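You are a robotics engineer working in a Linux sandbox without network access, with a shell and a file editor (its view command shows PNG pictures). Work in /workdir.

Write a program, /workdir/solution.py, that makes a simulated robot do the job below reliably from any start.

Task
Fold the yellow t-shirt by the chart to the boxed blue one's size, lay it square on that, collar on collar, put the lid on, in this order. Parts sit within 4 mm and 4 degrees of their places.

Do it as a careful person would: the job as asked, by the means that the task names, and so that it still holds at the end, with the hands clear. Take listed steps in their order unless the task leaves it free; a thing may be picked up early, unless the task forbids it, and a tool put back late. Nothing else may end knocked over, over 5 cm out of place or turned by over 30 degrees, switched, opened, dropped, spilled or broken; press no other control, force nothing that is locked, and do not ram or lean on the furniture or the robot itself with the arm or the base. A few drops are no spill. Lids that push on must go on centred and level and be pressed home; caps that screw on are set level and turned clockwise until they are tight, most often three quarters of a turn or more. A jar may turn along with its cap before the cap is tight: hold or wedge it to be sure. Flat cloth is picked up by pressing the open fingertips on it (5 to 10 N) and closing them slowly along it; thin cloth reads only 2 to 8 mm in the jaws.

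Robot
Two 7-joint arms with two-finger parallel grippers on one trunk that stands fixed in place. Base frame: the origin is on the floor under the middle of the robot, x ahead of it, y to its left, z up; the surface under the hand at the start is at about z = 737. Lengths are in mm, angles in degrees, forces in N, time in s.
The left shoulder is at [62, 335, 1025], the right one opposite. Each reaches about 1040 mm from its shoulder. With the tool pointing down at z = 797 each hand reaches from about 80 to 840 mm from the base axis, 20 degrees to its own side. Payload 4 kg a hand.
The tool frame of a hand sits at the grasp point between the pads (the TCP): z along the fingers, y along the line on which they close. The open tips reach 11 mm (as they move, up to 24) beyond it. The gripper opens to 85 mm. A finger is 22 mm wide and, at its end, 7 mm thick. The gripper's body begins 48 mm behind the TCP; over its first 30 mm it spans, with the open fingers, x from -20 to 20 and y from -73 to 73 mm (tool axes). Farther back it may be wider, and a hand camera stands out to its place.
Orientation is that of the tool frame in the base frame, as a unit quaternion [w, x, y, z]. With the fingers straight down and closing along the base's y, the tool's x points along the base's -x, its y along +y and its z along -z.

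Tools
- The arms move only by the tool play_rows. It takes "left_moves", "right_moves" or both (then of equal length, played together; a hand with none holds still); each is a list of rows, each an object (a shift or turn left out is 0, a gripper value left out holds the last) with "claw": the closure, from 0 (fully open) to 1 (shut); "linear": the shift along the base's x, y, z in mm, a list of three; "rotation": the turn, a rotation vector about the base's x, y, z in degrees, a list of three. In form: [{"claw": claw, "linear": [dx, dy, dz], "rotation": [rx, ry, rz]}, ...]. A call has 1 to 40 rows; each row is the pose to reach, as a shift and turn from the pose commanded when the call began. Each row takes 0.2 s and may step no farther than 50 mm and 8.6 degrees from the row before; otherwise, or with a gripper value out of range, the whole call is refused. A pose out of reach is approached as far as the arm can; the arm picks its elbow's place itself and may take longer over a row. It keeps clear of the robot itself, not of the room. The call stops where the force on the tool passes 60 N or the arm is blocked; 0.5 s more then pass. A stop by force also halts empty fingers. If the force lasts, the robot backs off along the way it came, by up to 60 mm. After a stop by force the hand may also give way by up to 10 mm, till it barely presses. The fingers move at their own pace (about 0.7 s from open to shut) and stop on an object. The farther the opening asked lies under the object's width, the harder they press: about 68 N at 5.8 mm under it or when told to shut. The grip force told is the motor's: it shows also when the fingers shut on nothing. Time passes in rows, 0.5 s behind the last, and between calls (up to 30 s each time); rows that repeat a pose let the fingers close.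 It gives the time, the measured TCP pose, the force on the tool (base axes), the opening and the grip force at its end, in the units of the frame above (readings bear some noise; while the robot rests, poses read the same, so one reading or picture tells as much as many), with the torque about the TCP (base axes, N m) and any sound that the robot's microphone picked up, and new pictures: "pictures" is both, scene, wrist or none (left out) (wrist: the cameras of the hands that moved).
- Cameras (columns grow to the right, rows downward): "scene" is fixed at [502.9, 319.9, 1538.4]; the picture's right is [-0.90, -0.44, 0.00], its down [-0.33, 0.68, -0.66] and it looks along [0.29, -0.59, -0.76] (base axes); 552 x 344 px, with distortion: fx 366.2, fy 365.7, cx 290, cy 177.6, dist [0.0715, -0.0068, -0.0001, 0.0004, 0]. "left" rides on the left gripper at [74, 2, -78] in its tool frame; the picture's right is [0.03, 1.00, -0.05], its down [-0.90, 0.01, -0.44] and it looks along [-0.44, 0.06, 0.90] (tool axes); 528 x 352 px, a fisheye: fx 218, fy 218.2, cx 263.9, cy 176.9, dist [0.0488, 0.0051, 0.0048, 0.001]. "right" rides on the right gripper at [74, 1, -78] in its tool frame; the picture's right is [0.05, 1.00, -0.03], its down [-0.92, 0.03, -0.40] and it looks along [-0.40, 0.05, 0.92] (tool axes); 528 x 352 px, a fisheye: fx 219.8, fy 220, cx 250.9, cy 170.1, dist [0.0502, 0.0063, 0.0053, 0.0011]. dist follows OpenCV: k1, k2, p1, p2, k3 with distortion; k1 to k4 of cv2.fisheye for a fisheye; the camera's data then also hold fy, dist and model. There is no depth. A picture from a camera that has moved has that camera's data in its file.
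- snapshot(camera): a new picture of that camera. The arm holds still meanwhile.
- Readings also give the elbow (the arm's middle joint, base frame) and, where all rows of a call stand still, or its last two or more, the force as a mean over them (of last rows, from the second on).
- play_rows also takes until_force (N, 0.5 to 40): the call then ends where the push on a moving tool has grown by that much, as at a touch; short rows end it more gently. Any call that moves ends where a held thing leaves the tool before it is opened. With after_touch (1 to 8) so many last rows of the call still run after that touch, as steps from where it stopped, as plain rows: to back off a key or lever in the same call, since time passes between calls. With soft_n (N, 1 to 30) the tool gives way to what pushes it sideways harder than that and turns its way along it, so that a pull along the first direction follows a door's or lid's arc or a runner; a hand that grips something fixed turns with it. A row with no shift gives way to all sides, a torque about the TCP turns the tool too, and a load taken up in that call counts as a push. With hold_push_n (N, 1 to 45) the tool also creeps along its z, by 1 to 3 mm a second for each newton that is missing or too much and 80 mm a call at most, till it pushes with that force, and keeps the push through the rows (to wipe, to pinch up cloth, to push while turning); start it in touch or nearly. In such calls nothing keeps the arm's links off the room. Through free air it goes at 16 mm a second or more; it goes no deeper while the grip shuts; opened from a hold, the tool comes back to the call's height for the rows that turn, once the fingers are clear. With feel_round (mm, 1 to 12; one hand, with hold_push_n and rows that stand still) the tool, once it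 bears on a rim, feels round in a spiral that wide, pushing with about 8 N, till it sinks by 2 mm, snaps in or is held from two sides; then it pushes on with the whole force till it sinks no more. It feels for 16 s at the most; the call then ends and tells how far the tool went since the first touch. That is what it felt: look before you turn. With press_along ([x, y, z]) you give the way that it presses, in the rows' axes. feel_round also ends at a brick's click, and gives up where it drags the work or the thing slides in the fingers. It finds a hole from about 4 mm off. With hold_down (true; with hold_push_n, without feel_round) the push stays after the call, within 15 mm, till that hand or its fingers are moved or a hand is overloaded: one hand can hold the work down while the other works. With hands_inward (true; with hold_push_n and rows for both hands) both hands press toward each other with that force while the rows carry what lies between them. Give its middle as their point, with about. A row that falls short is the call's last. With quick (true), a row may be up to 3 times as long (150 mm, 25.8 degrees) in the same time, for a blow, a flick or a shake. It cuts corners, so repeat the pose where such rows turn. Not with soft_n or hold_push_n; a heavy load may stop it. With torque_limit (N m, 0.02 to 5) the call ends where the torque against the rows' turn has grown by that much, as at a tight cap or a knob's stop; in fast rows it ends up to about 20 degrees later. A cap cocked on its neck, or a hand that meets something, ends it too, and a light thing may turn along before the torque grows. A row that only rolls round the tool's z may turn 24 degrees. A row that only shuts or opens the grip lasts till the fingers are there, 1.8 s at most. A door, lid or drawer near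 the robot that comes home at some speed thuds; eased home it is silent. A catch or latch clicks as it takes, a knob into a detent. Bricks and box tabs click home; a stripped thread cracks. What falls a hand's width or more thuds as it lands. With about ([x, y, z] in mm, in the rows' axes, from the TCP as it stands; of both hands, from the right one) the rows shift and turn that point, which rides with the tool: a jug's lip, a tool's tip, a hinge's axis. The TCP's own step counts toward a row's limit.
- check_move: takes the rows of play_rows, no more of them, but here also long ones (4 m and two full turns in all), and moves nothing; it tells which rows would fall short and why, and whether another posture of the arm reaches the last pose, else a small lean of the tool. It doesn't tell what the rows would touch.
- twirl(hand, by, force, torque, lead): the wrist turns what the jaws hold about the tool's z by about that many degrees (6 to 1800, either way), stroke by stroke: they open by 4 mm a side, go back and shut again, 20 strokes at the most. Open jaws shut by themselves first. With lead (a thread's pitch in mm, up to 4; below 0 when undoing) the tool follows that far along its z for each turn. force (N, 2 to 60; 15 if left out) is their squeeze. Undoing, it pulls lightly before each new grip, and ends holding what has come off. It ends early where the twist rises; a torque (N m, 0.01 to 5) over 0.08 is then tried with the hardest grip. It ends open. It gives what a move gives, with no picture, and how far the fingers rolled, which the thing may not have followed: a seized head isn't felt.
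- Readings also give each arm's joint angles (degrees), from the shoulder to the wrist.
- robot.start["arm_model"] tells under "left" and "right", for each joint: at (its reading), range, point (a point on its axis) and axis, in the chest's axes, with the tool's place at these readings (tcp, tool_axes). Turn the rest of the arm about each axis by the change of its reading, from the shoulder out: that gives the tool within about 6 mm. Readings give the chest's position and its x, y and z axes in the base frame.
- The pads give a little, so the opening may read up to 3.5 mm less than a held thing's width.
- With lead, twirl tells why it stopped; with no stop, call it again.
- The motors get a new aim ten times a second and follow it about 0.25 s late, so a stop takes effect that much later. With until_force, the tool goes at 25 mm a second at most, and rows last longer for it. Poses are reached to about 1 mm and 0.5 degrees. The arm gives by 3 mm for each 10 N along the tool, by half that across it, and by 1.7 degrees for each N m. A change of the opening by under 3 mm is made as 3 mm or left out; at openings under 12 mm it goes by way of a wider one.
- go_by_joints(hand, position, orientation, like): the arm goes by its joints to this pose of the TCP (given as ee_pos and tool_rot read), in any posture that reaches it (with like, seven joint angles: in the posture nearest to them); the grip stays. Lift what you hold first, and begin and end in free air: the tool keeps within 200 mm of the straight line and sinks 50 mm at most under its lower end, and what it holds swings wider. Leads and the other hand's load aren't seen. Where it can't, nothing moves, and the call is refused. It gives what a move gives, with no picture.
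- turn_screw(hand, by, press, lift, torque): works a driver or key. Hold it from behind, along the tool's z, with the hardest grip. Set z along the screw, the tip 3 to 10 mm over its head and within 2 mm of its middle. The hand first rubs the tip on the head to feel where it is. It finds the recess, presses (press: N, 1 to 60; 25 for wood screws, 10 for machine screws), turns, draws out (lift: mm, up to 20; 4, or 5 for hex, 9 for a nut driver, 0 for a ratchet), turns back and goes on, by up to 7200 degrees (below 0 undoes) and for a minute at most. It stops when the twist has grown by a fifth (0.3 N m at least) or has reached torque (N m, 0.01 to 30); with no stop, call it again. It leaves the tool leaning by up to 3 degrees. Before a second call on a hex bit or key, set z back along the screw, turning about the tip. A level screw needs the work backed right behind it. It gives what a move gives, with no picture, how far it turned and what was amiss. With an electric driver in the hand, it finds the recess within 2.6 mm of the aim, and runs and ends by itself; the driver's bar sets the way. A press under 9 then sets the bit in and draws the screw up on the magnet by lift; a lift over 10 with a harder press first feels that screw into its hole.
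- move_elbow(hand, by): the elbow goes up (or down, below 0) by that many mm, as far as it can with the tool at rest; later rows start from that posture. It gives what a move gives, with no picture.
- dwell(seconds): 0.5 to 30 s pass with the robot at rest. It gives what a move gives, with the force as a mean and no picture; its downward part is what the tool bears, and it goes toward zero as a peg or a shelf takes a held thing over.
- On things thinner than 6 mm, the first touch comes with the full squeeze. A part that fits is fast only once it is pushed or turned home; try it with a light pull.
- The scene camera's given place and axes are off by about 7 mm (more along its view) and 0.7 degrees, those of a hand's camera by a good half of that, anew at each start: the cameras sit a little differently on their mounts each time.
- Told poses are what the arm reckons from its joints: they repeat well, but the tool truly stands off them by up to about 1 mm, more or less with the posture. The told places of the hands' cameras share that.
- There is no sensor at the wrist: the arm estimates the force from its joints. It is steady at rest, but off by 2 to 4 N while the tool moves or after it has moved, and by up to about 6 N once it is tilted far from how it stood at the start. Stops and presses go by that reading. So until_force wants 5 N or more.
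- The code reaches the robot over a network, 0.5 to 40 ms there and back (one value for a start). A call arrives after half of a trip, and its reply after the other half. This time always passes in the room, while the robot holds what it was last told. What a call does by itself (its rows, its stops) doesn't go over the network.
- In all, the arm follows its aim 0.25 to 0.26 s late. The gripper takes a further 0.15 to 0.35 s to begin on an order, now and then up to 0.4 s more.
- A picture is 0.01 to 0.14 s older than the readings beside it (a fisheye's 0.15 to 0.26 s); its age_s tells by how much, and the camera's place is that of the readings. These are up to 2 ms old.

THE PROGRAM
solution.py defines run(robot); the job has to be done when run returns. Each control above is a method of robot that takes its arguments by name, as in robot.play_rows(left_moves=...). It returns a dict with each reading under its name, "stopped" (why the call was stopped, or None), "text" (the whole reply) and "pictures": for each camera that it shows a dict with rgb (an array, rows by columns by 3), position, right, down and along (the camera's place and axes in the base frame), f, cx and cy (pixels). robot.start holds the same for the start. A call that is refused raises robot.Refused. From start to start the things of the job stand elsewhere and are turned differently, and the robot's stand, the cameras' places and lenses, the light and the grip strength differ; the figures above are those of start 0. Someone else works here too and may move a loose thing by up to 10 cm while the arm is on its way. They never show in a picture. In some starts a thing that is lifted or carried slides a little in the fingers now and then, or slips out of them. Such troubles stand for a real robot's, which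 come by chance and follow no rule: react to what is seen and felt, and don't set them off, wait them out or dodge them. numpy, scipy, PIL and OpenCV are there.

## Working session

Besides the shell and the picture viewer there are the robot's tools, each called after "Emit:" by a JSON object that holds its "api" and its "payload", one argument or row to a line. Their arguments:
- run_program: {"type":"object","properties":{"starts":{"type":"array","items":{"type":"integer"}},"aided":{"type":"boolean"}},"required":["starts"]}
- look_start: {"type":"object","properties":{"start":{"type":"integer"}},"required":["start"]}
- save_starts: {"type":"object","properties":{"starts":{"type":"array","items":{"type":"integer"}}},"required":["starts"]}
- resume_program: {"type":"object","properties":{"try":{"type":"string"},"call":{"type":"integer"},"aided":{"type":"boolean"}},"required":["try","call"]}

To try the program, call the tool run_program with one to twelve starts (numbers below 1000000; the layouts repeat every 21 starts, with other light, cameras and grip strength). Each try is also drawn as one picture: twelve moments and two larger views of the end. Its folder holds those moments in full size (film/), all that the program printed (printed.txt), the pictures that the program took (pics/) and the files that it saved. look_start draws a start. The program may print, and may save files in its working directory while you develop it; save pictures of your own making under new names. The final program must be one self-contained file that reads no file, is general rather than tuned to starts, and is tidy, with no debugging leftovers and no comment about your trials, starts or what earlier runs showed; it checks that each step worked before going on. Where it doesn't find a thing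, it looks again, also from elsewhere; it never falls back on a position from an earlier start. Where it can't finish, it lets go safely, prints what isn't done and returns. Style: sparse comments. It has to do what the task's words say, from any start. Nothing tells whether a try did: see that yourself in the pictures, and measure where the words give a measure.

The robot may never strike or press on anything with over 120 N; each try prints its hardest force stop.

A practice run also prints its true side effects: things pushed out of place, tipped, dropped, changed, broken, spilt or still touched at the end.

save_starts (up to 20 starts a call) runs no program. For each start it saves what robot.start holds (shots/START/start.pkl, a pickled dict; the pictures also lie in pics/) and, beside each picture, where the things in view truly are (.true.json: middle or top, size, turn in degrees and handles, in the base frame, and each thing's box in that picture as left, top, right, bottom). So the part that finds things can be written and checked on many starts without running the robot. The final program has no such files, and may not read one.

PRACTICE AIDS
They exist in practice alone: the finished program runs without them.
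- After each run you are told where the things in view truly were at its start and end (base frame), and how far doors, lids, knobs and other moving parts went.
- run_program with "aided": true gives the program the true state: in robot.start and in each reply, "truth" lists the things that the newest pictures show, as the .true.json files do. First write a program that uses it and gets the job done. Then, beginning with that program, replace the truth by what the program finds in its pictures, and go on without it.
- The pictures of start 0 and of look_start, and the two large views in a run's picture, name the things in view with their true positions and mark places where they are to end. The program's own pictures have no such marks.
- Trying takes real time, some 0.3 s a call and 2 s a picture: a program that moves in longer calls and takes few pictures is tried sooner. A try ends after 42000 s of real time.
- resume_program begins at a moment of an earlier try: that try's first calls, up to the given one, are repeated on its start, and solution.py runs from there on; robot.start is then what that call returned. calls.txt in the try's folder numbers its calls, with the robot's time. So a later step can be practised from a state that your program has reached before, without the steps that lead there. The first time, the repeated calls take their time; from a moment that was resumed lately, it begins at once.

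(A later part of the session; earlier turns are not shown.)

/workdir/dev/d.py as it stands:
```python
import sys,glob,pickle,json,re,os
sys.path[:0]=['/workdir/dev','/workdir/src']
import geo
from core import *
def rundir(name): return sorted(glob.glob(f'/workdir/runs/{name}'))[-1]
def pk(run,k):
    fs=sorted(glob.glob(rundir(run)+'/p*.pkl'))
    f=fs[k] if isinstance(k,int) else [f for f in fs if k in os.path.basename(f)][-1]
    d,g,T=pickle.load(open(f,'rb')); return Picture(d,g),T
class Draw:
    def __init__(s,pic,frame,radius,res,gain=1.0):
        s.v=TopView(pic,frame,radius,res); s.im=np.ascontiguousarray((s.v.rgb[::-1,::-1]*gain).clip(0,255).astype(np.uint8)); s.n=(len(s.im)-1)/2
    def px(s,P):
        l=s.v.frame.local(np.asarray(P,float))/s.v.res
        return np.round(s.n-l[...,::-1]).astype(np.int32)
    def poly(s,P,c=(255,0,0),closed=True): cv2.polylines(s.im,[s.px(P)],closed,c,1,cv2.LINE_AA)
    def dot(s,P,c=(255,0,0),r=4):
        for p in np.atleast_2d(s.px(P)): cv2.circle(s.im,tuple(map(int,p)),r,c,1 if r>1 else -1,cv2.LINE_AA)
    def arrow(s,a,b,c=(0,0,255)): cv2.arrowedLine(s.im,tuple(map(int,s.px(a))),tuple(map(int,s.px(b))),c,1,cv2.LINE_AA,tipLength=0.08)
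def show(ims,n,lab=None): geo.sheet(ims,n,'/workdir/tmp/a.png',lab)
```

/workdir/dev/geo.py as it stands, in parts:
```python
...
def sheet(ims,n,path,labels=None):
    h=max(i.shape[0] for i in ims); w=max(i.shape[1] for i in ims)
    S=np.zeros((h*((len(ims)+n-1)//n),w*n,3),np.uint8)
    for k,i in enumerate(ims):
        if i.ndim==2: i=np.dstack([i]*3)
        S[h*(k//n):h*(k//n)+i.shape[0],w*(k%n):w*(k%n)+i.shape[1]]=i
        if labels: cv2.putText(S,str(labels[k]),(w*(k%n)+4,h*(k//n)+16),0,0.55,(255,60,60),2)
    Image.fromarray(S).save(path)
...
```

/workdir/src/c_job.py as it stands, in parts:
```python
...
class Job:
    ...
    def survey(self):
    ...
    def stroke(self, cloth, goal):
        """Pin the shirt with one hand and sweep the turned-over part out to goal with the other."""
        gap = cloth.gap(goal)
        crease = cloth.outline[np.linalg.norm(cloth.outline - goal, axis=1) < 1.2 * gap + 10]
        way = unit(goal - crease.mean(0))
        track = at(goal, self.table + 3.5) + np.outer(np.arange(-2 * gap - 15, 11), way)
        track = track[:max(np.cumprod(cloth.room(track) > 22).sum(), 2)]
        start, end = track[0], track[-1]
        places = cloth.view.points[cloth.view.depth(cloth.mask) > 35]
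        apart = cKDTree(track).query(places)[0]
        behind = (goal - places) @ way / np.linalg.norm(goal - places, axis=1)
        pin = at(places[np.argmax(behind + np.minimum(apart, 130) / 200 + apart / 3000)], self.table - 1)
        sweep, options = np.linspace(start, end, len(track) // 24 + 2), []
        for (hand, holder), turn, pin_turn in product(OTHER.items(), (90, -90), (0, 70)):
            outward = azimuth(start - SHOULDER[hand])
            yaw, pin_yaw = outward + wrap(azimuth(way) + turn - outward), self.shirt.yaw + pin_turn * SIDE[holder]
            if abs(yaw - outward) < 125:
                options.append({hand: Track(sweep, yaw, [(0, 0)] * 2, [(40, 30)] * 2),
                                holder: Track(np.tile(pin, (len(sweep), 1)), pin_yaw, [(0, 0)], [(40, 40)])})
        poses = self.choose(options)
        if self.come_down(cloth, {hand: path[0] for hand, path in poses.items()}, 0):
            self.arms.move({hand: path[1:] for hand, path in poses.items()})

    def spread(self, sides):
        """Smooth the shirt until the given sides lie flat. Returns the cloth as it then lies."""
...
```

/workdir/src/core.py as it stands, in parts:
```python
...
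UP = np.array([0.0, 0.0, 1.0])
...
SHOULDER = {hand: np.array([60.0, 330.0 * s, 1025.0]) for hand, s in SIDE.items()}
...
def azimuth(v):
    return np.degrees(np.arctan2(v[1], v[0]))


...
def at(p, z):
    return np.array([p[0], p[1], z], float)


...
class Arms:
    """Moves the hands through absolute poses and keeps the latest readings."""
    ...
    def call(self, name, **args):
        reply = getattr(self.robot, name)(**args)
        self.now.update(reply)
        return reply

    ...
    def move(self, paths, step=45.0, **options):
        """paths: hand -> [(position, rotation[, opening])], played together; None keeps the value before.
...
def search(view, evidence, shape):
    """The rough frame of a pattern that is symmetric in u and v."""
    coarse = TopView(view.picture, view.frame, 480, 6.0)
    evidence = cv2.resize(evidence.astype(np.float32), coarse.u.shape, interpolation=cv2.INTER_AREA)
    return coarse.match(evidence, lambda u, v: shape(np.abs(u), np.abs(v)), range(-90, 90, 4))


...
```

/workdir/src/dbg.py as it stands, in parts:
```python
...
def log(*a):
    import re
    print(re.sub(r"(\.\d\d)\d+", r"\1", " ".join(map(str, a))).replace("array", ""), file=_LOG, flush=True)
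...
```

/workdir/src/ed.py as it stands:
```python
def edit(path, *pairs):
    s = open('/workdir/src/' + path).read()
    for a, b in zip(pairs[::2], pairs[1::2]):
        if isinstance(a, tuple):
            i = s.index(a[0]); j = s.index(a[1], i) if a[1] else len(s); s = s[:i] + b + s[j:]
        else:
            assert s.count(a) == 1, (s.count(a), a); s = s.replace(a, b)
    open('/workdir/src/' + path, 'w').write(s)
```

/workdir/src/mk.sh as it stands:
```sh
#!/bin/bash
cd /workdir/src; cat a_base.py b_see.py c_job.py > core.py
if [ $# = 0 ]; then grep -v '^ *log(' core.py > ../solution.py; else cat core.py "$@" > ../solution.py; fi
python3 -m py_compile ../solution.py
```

View /workdir/tmp/a.png

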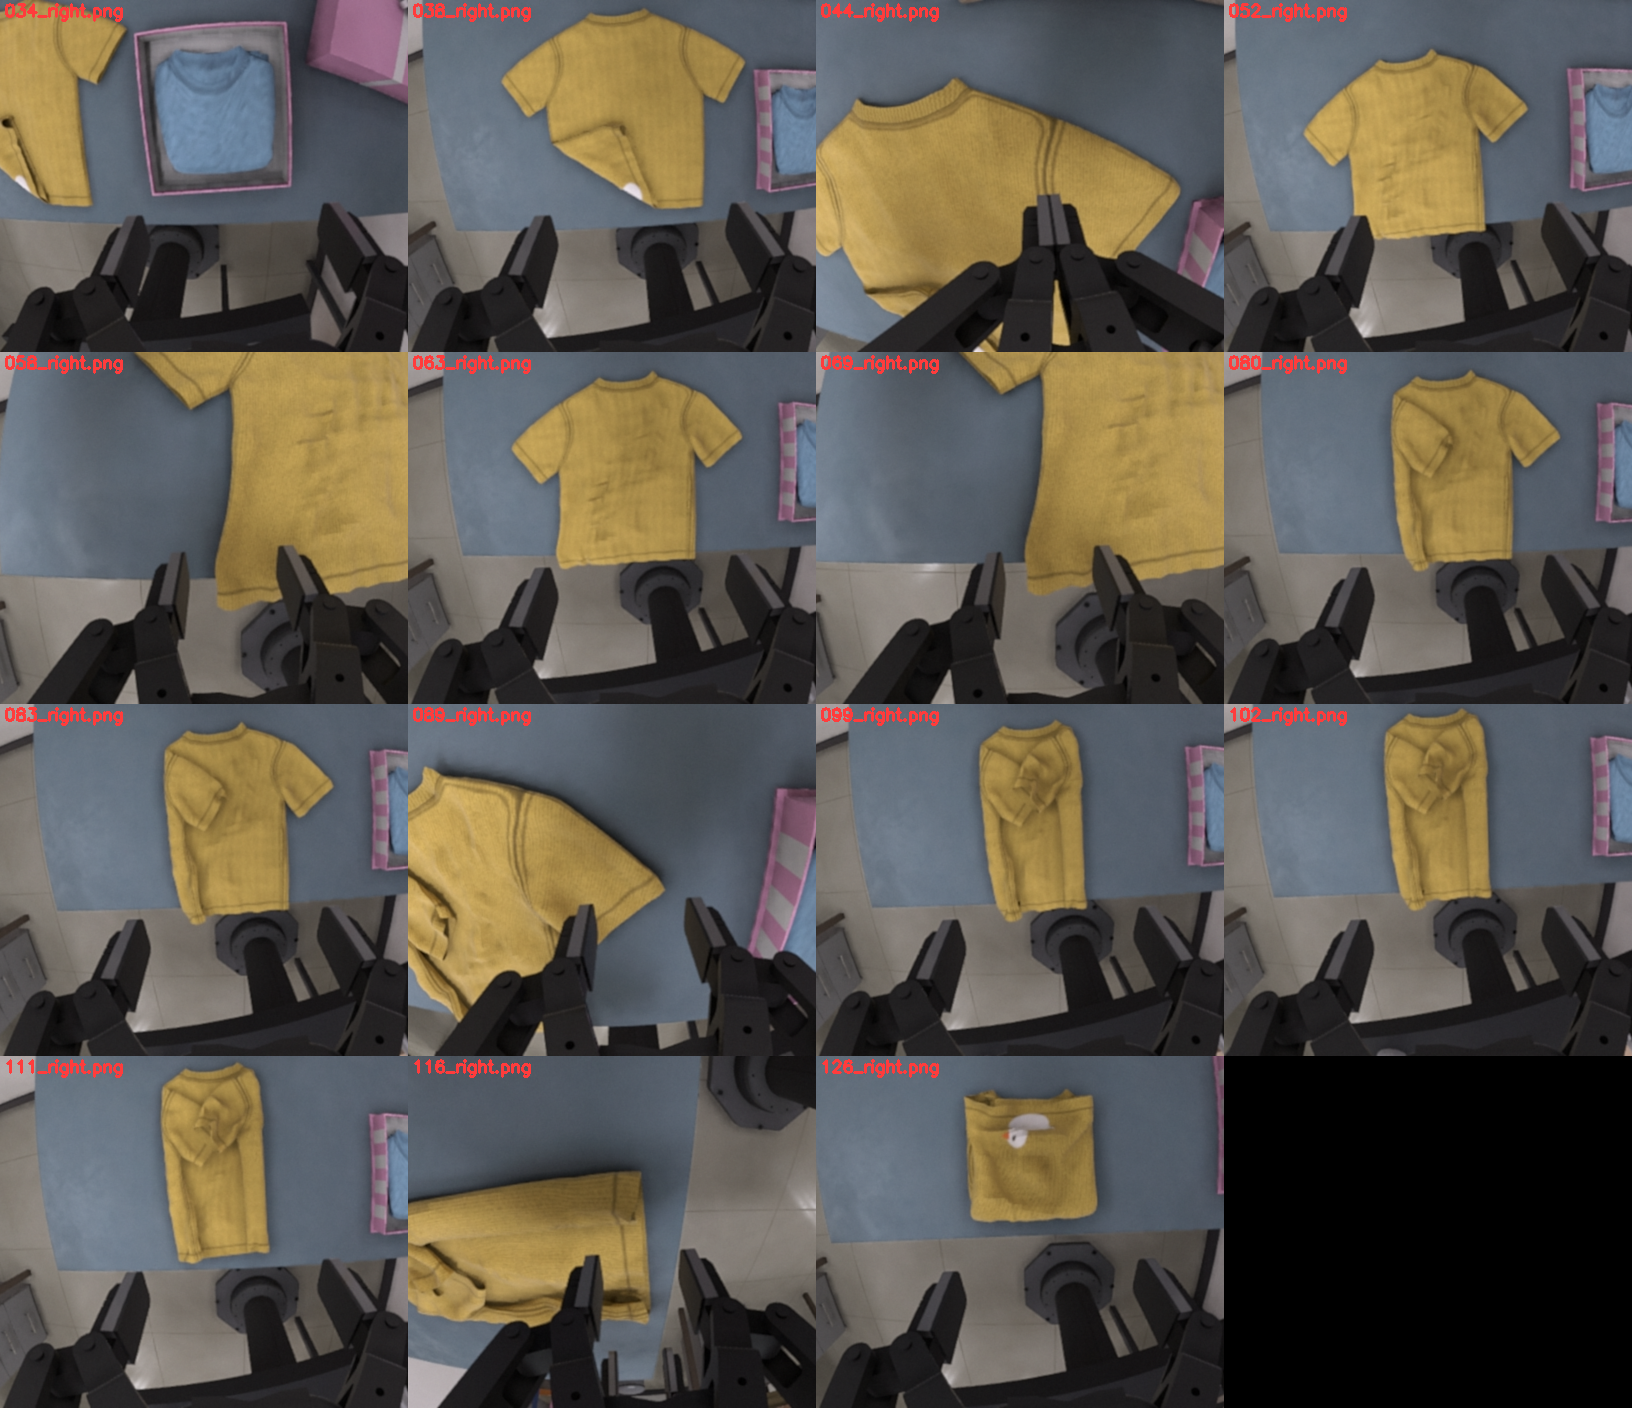

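```bash
cd /workdir; for r in 030_start43 027_start43; do awk '/>>> stroke/,/=== spread/' runs/$r/log.txt | grep -v snap | cut -c1-170; grep -A1 touch_table runs/$r/log.txt; done; cat > dev/strokes.py <<'EOF'
from d import *
np.set_printoptions(precision=1,suppress=True,linewidth=200)
nums=lambda l:[float(x) for x in re.findall(r'-?\d+\.\d*',l)]
for g in sys.argv[1:]:
  for run in sorted(glob.glob(f'/workdir/runs/{g}'),key=lambda r:int(r.split('start')[-1])):
    L=open(run+'/log.txt').read().splitlines()
    for i,l in enumerate(L):
        if re.search(r'\] stroke:',l):
            before=[nums(x) for x in L[:i] if 'fit_shirt' in x][-1]; after=[nums(x) for x in L[i:] if 'fit_shirt' in x][0]
            g0=[nums(x) for x in L[:i] if x.startswith('gaps')][-1]; g1=[nums(x) for x in L[i:] if x.startswith('gaps')][0]
            f=lambda k:np.array(nums(L[k])[3:6])
            print(os.path.basename(run).ljust(12),int(run.split('start')[-1])%21,'down Fz',f(i-2)[2],f(i-1)[2],'end',f(i+1),f(i+2),'shift',(np.array(after)-before)[[0,1,3]],round(after[4]-before[4],2),'gap',np.argmax(g0),max(g0),'->',np.argmax(g1),max(g1))
EOF
python3 dev/strokes.py '024_*' '025_*' '026_*' '027_*' '030_*'
```

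```text
#31 >>> stroke
plan 50 0.09 {'left': [(-5, 9), (-4, 7), (-3, 5), (-3, 4)], 'right': [(6, 3), (6, 3), (6, 3), (6, 3)]}
#32 can True
#33 [44s t=53.1] come_down:667 stop=None
       left [712.8 -52.7 831.7] F [1.0, 0.1, -0.4] o 0.0 31.5 q [ 28  70 -16  28  18  73 105]
       right [ 786.7 -178.7  827. ] F [-0.7, 0.8, -1.6] o 0.0 32.3 q [ 12  68   0  30   0  74 -26]
#36 === has_moved -> False
#36 === has_moved -> False
#37 [57s t=57.4] come_down:671 stop=None
       left [712.9 -53.2 771.6] F [0.4, 0.0, 0.8] o 0.0 32.0 q [ 28  73 -16  32  19  66 104]
       right [ 787.1 -178.8  767.7] F [-1.2, 0.4, 0.5] o 0.0 33.3 q [ 12  72   0  33   0  68 -26]
#38 [89s t=60.1] stroke:804 stop=None
       left [564.5 131.3 771.7] F [1.6, -3.4, 0.9] o 0.0 31.6 q [ 12  48 -16  92  20  38 104]
       right [ 786.  -176.2  767.6] F [-2.6, 2.7, 2.6] o 0.0 32.9 q [ 12  72   0  33  -1  68 -26]
#38 === stroke -> None
#39 [102s t=62.4] withdraw:625 stop=None
       left [517.5 201.2 931.5] F [0.0, -0.7, -0.2] o 0.0 31.7 q [  0  28 -24  96  13  54 114]
       right [ 738.1 -238.5  932.4] F [-1.7, -0.1, -2.2] o 0.0 32.7 q [  7  52   0  46   0  75 -22]
#40 [104s t=66.5] travel:631 stop=None
       left [ 431.   370.3 1001.8] F [1.3, -0.2, 0.5] o 85.1 0.1 q [ -1  12   7 102  -2  66   8]
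       right [ 655.2  -46.2 1060.7] F [-0.1, 0.4, -1.4] o 85.1 0.1 q [ 31  44   4  40   6  86 -42]
#42 === fit_shirt -> (F([500.4  54.7 744.9], -12.0), 0.89)
gaps [23.4  0.8  1.   1.5  0.8  0.7  0.5  0.7]
#42 === spread -> <<run_path>.Cloth object at 0x7fd2084e0b00>
#5 [9s t=13.7] touch_table:739 stop=None
       left [653.8 205.1 794.8] F [1.2, 1.0, 0.0] o 35.7 0.1 q [ 17  54  10  69 -10  58   9]
--
#6 [11s t=15.8] touch_table:740 stop=stopped in row 1 (left hand): the force on the tool changed by as much as was asked; the commanded pose now lies on the row's line, as far along as the tool got
       left [653.6 204.5 764.9] F [0.2, 0.2, 1.7] o 35.7 0.0 q [ 17  56  10  70 -10  55   9]
#31 >>> stroke
plan 50 0.09 {'left': [(-5, 9), (-4, 7), (-3, 6), (-3, 4)], 'right': [(6, 3), (6, 3), (6, 3), (6, 3)]}
#32 can True
#33 [42s t=51.3] come_down:667 stop=None
       left [713.9 -52.4 830.7] F [0.8, -0.3, 0.2] o 0.0 31.5 q [ 28  69 -15  29  18  73 104]
       right [ 786.8 -179.2  827.9] F [-0.9, -0.1, -0.2] o 0.0 32.3 q [ 12  68   0  30  -1  75 -26]
#36 === has_moved -> False
#36 === has_moved -> False
#37 [56s t=56.2] come_down:671 stop=None
       left [714.4 -52.2 771. ] F [-0.1, -0.4, 0.6] o 0.0 31.5 q [ 28  73 -15  33  18  66 103]
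       right [ 786.9 -179.4  768.1] F [0.4, -0.3, 1.0] o 0.0 32.5 q [ 12  72   0  33  -1  68 -26]
#38 [82s t=58.9] stroke:804 stop=None
       left [562.6 134.2 770.2] F [-0.8, -0.6, 0.2] o 0.0 31.7 q [ 12  48 -15  92  19  37 104]
       right [ 786.7 -179.1  767.9] F [-0.8, -0.4, 0.2] o 0.0 32.6 q [ 12  72   0  33  -1  68 -26]
#38 === stroke -> None
#39 [87s t=60.5] withdraw:625 stop=None
       left [516.3 201.9 932.2] F [0.6, 0.4, 0.8] o 0.0 32.2 q [  1  27 -21  96  12  54 115]
       right [ 737.7 -239.2  932.6] F [-1.8, 1.3, -3.0] o 0.0 33.5 q [  7  52   0  46  -1  75 -21]
#40 [90s t=64.6] travel:631 stop=None
       left [ 430.1  370.8 1001.9] F [-0.1, -0.6, -0.3] o 85.1 0.0 q [  1  11   9 102  -2  66   9]
       right [ 655.1  -45.3 1059.6] F [-1.7, 2.2, -0.7] o 85.1 0.0 q [ 31  44   4  40   5  86 -42]
#42 === fit_shirt -> (F([543.9 -17.  744.9], -12.2), 0.93)
gaps [0.3 2.1 0.9 1.7 3.4 1.3 0.9 1.1]
#42 === spread -> <<run_path>.Cloth object at 0x7ff7d0004b00>
#5 [9s t=12.3] touch_table:739 stop=None
       left [653.8 204.6 795.3] F [-1.1, 0.0, 0.9] o 35.7 0.0 q [ 17  54  11  68 -11  59  10]
--
#6 [10s t=14.4] touch_table:740 stop=stopped in row 1 (left hand): the force on the tool changed by as much as was asked; the commanded pose now lies on the row's line, as far along as the tool got
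       left [653.4 204.5 764.9] F [0.5, -0.5, 2.1] o 35.7 0.1 q [ 17  57  11  69 -11  55  10]
024_start1   1 down Fz 0.7 5.5 end [-1.5  0.2  0.4] [-0.9  0.4  5.4] shift [ 0.2 -0.4  0.3] -0.01 gap 0 106.1 -> 0 4.1
024_start2   2 down Fz -0.3 5.5 end [-0.5 -1.1 -1.1] [-0.3  0.8  4.9] shift [-0.7  1.8 -3.2] -0.02 gap 5 35.8 -> 4 15.9
024_start2   2 down Fz 0.2 1.7 end [ 0.7 -0.1  0.8] [0.4 0.2 1.3] shift [-0.6 -1.2  0. ] 0.02 gap 4 15.9 -> 2 8.0
024_start4   4 down Fz 5.1 2.4 end [0.2 0.4 5. ] [1.2 2.  3.2] shift [ 9.6 18.1 -4.1] -0.06 gap 3 28.7 -> 0 17.7
024_start4   4 down Fz 1.5 6.2 end [0.3 1.8 1.7] [0.6 0.5 5.8] shift [-21.6  13.4  -2.4] 0.06 gap 0 17.7 -> 3 6.4
024_start10  10 down Fz 1.2 5.9 end [-1.4 -0.6  0.2] [-0.9 -1.1  5.5] shift [-0.7  0.7  0. ] 0.01 gap 1 65.5 -> 3 7.7
024_start13  13 down Fz 2.7 -0.2 end [0.1 0.7 4.2] [-0.9  2.   0.4] shift [-3.   1.4 -0.6] 0.0 gap 3 66.9 -> 0 2.5
024_start15  15 down Fz 1.9 3.9 end [-0.9  0.2  1.7] [-0.4  0.8  4.1] shift [ 1.1 -2.7  1.6] 0.01 gap 5 31.1 -> 4 11.2
024_start15  15 down Fz 5.6 2.9 end [0.8 0.1 5.7] [-1.6  1.3  2.4] shift [-0.1  0.  -0.2] 0.0 gap 4 11.2 -> 5 5.1
024_start17  17 down Fz 3.3 3.5 end [-1.9  0.4  3.8] [1.5 0.6 0.3] shift [ 1.6 -7.1  1.8] 0.0 gap 4 11.8 -> 3 4.5
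024_start18  18 down Fz 4.2 -1.2 end [-0.6 -0.2  5. ] [ 0.5 -0.1  0.3] shift [-0.8 -2.5  0.4] 0.0 gap 3 90.5 -> 0 7.4
024_start20  20 down Fz -0.8 7.3 end [-0.5 -0.5  0.1] [-0.6 -0.7  7.1] shift [-0.8  0.   6.8] -0.01 gap 1 67.3 -> 2 13.3
024_start20  20 down Fz 5.7 2.4 end [ 2.9 -0.9  4.9] [-0.1  1.   1.5] shift [-0.4  1.4 -0.1] 0.0 gap 2 13.3 -> 2 11.4
025_start1   1 down Fz 1.8 4.6 end [-2.1  0.2  1.4] [0.3 1.4 4.9] shift [ 0.  -1.5  0.2] -0.01 gap 0 106.5 -> 3 4.5
025_start2   2 down Fz -0.1 5.7 end [ 0.3 -0.4 -1.6] [-0.8  1.5  5.9] shift [ 0.4  0.2 -1.5] -0.01 gap 5 36.4 -> 2 11.5
025_start2   2 down Fz -0.8 7.3 end [-1.3 -0.5 -1.2] [-0.3 -1.2  6.4] shift [-0.2 -0.6  0.2] 0.0 gap 2 11.5 -> 2 10.6
025_start4   4 down Fz 6.6 4.2 end [-2.4  0.8  7.1] [3.6 4.  5.1] shift [-12.5 -10.3  -2.8] -0.06 gap 3 28.6 -> 0 26.2
025_start4   4 down Fz 3.8 5.6 end [-0.7  0.8  1.4] [0.2 0.6 5.6] shift [-15.2  -3.1   2.3] 0.04 gap 0 26.2 -> 0 13.1
025_start4   4 down Fz 2.6 5.5 end [1.4 1.  3.1] [ 0.8 -0.6  5.3] shift [-10.8   5.8  -0.2] 0.01 gap 0 13.1 -> 3 12.0
025_start4   4 down Fz 4.0 3.6 end [-1.8  1.6  4.1] [ 1.5 -0.7  1.5] shift [-4.1  8.1 -2.8] -0.01 gap 3 12.0 -> 0 24.6
025_start4   4 down Fz 1.3 5.6 end [-1.8  0.1  1.8] [-0.1 -1.6  5.6] shift [-2.7 -4.5  0.8] -0.01 gap 0 24.6 -> 3 3.8
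025_start10  10 down Fz 2.2 6.0 end [ 0.5 -0.3  0.2] [-0.1 -1.3  5.4] shift [-1.2  0.1  0.3] 0.0 gap 1 65.5 -> 3 6.5
025_start13  13 down Fz 4.2 0.5 end [-0.2  0.9  4.1] [0.7 0.8 0.2] shift [-2.3  1.1 -0.6] 0.0 gap 3 67.8 -> 0 2.1
025_start15  15 down Fz 1.9 5.5 end [-2.5  1.   1.6] [0.7 0.9 4.7] shift [ 29.  -16.2   2.7] -0.02 gap 5 32.3 -> 3 46.8
025_start15  15 down Fz 6.6 2.6 end [ 0.7 -0.8  6.1] [0.1 2.2 2.8] shift [ -3.3 -23.2   2.9] -0.01 gap 3 46.8 -> 0 10.3
025_start17  17 down Fz 4.1 2.1 end [-1.5  0.6  3.4] [0.8 1.2 1.4] shift [ 0.  -2.1  0. ] 0.0 gap 4 11.6 -> 3 4.1
025_start18  18 down Fz 3.3 -0.5 end [-1.4 -1.   3.9] [0.8 0.3 0. ] shift [-1.9  0.6  0. ] 0.01 gap 3 92.1 -> 0 4.2
025_start20  20 down Fz -1.0 7.4 end [-0.3  0.1 -0.3] [-0.2  0.2  7.1] shift [-5.  -3.5  4. ] -0.02 gap 1 67.2 -> 0 15.3
025_start20  20 down Fz -2.5 6.3 end [ 2.6 -1.3  1.2] [-1.2  0.9  6. ] shift [-3.3 15.6 -0.8] 0.01 gap 0 15.3 -> 1 6.3
026_start5   5 down Fz 4.1 1.9 end [ 0.8 -0.8  4.3] [-0.2  0.   0.5] shift [ 0.1  0.4 -0.2] 0.01 gap 4 104.3 -> 4 3.3
026_start6   6 down Fz 0.3 1.4 end [ 1.1 -0.6  0.2] [-0.1  0.3  2.5] shift [-1.4  0.7  0.3] 0.0 gap 0 86.8 -> 4 10.7
026_start7   7 down Fz -2.0 2.4 end [ 1.3  0.  -3.2] [0.  1.7 2.7] shift [ 0.2 -0.6  0.4] 0.0 gap 4 84.7 -> 4 2.8
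026_start11  11 down Fz 4.3 1.8 end [-1.1 -2.   4.3] [ 1.  -0.4  0.5] shift [-0.2 -0.5  0.5] 0.0 gap 4 90.1 -> 4 3.1
026_start23  2 down Fz 2.2 3.6 end [-0.8  0.9  2.4] [-1.6 -0.1  3.4] shift [-0.3  1.5 -2.9] -0.01 gap 7 37.4 -> 6 10.9
027_start41  20 down Fz 2.1 4.0 end [ 5.4 -1.9  2.9] [0.1 1.4 3.8] shift [-1.4 -1.2  2. ] 0.0 gap 2 66.8 -> 3 15.7
027_start41  20 down Fz 3.5 0.6 end [ 0.7 -0.3  3.1] [-0.1  0.1 -2.3] shift [-0.2 -0.3  0.8] -0.01 gap 3 15.7 -> 3 9.7
027_start43  1 down Fz 0.6 1.0 end [-0.8 -0.6  0.2] [-0.8 -0.4  0.2] shift [  5.7 -11.6   2. ] -0.05 gap 0 108.1 -> 4 3.4
027_start44  2 down Fz 0.7 3.6 end [-1.9  2.1 -0.8] [-0.6  1.6  3.6] shift [-0.1  0.3 -1.6] 0.0 gap 7 35.7 -> 3 5.3
027_start48  6 down Fz 0.0 2.4 end [ 0.4 -1.5  0. ] [-1.   0.2  2.3] shift [0.2 0.7 0.1] 0.0 gap 0 87.6 -> 0 7.0
027_start57  15 down Fz 0.9 2.8 end [-2.3  1.3 -1.1] [0.  0.3 3.1] shift [ 0.3 -0.3  0.7] 0.01 gap 7 32.6 -> 6 17.7
027_start57  15 down Fz 1.9 -0.2 end [-1.9  1.4  2.2] [-1.1  1.3  0. ] shift [-1.  -0.5 -0.3] 0.0 gap 6 17.7 -> 0 10.3
027_start59  17 down Fz 3.7 2.1 end [-1.9 -0.1  3.8] [ 0.2 -0.8  0.3] shift [  3.3 -10.7  -0.7] 0.0 gap 6 11.6 -> 7 9.3
030_start41  20 down Fz 3.1 4.4 end [ 5.  -1.7  2. ] [0.5 0.8 3.6] shift [-6.3 -2.2 10. ] 0.0 gap 2 66.8 -> 0 6.3
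030_start43  1 down Fz 0.8 0.5 end [ 1.6 -3.4  0.9] [-2.6  2.7  2.6] shift [-38.3  60.5   2.3] -0.09 gap 0 107.4 -> 0 23.4
030_start44  2 down Fz -0.4 3.8 end [-2.3  1.5 -1. ] [-1.2  2.   3.3] shift [-0.1  0.7 -1.8] 0.0 gap 7 36.9 -> 3 5.6
030_start48  6 down Fz 0.7 3.2 end [ 0.   0.3 -0.3] [-1.2 -0.4  3.7] shift [12.8 -5.   1.3] -0.07 gap 0 87.9 -> 4 2.9
030_start57  15 down Fz -0.2 4.3 end [-2.5  2.  -1.7] [-0.5  1.3  4.5] shift [ 1.7 -0.3  0.9] 0.0 gap 7 32.8 -> 6 14.2
030_start57  15 down Fz 2.7 -0.4 end [-1.9  0.9  2. ] [ 0.6  1.  -1.1] shift [-0.1 -0.8 -0.2] 0.0 gap 6 14.2 -> 0 9.2
030_start59  17 down Fz 4.4 2.9 end [-1.3  1.1  4.2] [ 0.2 -2.2  2.3] shift [ 3.2 -7.5  1.2] -0.01 gap 6 11.7 -> 7 10.4
```

```bash
cd /workdir/src; cat > t5.py <<'EOF'

def run(robot):
    job = Job.__new__(Job); job.arms = arms = Arms(robot); job.table = 741.9
    p, R = arms.aim["left"]; end = np.array([562.6, 134.2, 770.6]); pr, Rr = arms.aim["right"]
    for s in np.linspace(0, 1, 9)[1:]:
        arms.move({"left": [(p + s * (end - p), R)], "right": [(pr, Rr)]})
        for c in ("left", "right"): arms.call("snapshot", camera=c)
EOF
./mk.sh dbg.py t5.py
```

```text
(no output)
```

Emit:
{"api": "resume_program", "payload": {
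  "try": "030_start43",
  "call": 37,
  "aided": true
}}

```text
start 43: the program ran to its end; ended at 64 s after 24 calls; force stops 0; side effects: baby tee is still touched; picture: runs/031_start43/film.png
truly, at the start (base frame, mm): yellow baby t-shirt middle [722.0, -58.0, 745.0], its own corners (two of the hem, then the upper outer ends) [[508.0, -138.0, 744.0], [691.0, -34.0, 767.0], [851.0, 131.0, 745.0], [752.0, -275.0, 744.0]], the middle of its top edge [873.0, -89.0, 743.0], 94% lying open; white bow lid middle [684.0, -649.0, 792.0], turned -117.0 degrees; folded blue baby t-shirt middle [593.0, -373.0, 758.0]; baby gift box middle [595.0, -372.0, 761.0], turned -101.0 degrees
truly, at the end (base frame, mm): yellow baby t-shirt middle [714.0, -51.0, 744.0], its own corners (two of the hem, then the upper outer ends) [[512.0, -133.0, 753.0], [574.0, 119.0, 747.0], [840.0, 132.0, 746.0], [749.0, -273.0, 745.0]], the middle of its top edge [868.0, -87.0, 743.0], 100% lying open; white bow lid middle [684.0, -649.0, 792.0], turned -117.0 degrees; baby gift box middle [595.0, -372.0, 761.0], turned -101.0 degrees; folded blue baby t-shirt middle [593.0, -373.0, 758.0]
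```

```bash
cd /workdir; grep -v snap runs/031*/log.txt | cut -c1-100; python3 - <<'EOF'
import sys,glob,os
sys.path.insert(0,'/workdir/dev')
from geo import *
fs=sorted(glob.glob('/workdir/runs/031*/pics/*.png'))
sheet([np.array(Image.open(f).convert('RGB'))[:,50:-50] for f in fs],4,'/workdir/tmp/a.png',[os.path.basename(f) for f in fs])
EOF
```

```text
#1 [44s t=58.9] run:1158 stop=None
       left [693.4 -30.2 770.3] F [0.4, -0.2, 0.2] o 0.0 31.9 q [ 25  67 -16  46  19  59 102]
       right [ 787.  -178.8  767.7] F [-0.9, 1.3, 1.2] o 0.0 32.7 q [ 12  72   0  33   0  68 -26]
#4 [51s t=59.8] run:1158 stop=None
       left [674.3  -6.  771. ] F [1.6, 0.0, -0.6] o 0.0 31.7 q [ 23  63 -16  56  20  53 101]
       right [ 787.  -178.7  767.6] F [-0.7, 1.0, 2.2] o 0.0 33.0 q [ 12  72   0  33   0  68 -26]
#7 [57s t=60.5] run:1158 stop=None
       left [655.9  16.7 770.9] F [1.7, 0.6, 0.6] o 0.0 32.0 q [ 21  59 -16  65  20  48 100]
       right [ 786.9 -178.8  767.6] F [-0.7, 1.1, 2.1] o 0.0 33.0 q [ 12  72   0  33  -1  68 -26]
#10 [63s t=61.2] run:1158 stop=None
       left [637.3  40.8 769.8] F [0.6, 0.5, 0.1] o 0.0 31.9 q [ 20  56 -16  73  21  44 100]
       right [ 786.9 -178.8  767.7] F [-1.1, 1.4, 1.3] o 0.0 32.4 q [ 12  72   0  33  -1  68 -26]
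#13 [69s t=62.0] run:1158 stop=None
       left [618.3  63.5 770.3] F [-0.1, -0.5, 1.0] o 0.0 31.9 q [ 18  53 -15  80  22  40  99]
       right [ 786.9 -178.7  767.7] F [-1.8, 2.0, 0.8] o 0.0 32.9 q [ 12  72   0  33  -1  68 -26]
#16 [75s t=62.7] run:1158 stop=None
       left [599.9  87.1 769.9] F [0.9, -0.6, 0.5] o 0.0 32.2 q [ 16  50 -15  86  22  36  99]
       right [ 786.8 -178.9  767.6] F [-2.4, 2.0, 0.9] o 0.0 32.1 q [ 12  72   0  34  -1  68 -26]
#19 [81s t=63.4] run:1158 stop=None
       left [581.2 111.  770.4] F [0.8, -0.1, -0.4] o 0.0 32.2 q [ 14  48 -15  92  23  32  99]
       right [ 786.8 -178.9  767.6] F [-1.9, 1.6, 2.0] o 0.0 33.8 q [ 12  72   0  34  -1  68 -26]
#22 [88s t=64.3] run:1158 stop=None
       left [561.6 134.2 769.5] F [-0.1, -0.1, 1.8] o 0.0 31.8 q [ 13  46 -14  98  22  29 101]
       right [ 786.8 -178.9  767.6] F [-1.9, 0.6, 1.3] o 0.0 33.0 q [ 12  72   0  34  -1  68 -26]
```

View /workdir/tmp/a.png

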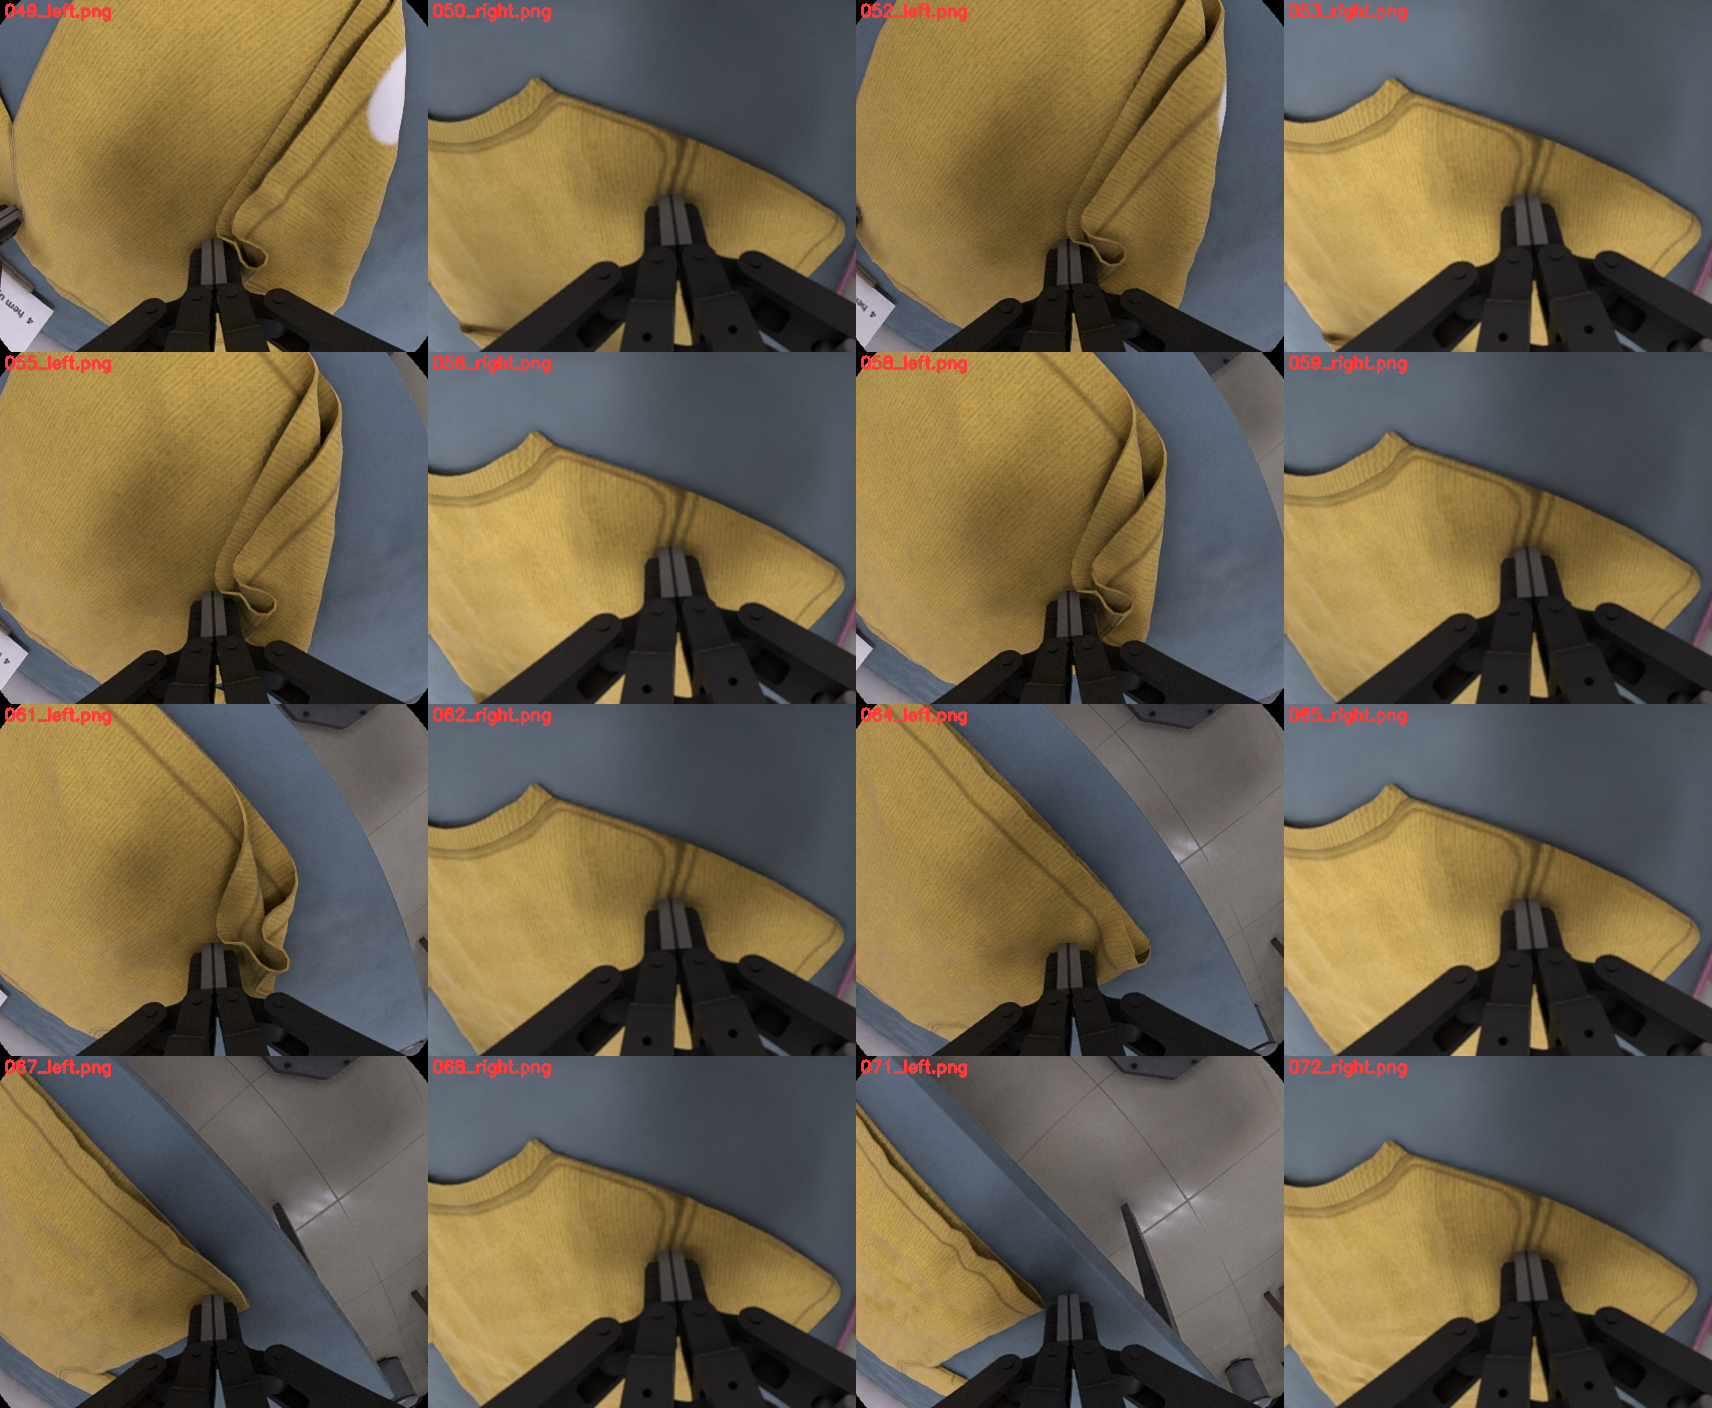

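```bash
cd /workdir/src; cat > /tmp/e.py <<'EOF'
import sys; sys.path.insert(0,'/workdir/src')
from ed import edit
edit('c_job.py',
"        track = at(goal, self.table + 3.5) + np.outer(np.arange(-2 * gap - 15, 11), way)\n",
'''        along = np.arange(-2 * gap - 15, 11)
        # The fingers rise off a large flap as it falls open, so that they don't hook it.
        rise = np.minimum(along + 0.8 * gap, gap - 40).clip(0) / 4
        track = at(goal, self.table + 3.5) + np.outer(along, way) + np.outer(rise, UP)
''',
"        start, end = track[0], track[-1]\n", "",
"sweep, options = np.linspace(start, end, len(track) // 24 + 2), []", "sweep, options = track[np.linspace(0, len(track) - 1, len(track) // 18 + 2, dtype=int)], []",
"outward = azimuth(start - SHOULDER[hand])", "outward = azimuth(track[0] - SHOULDER[hand])")
EOF
python3 /tmp/e.py; cat > t5.py <<'EOF'

def run(robot):
    job = Job(robot); job.survey(); job.spread([1, -1])
EOF
./mk.sh dbg.py t5.py
```

```text
(no output)
```

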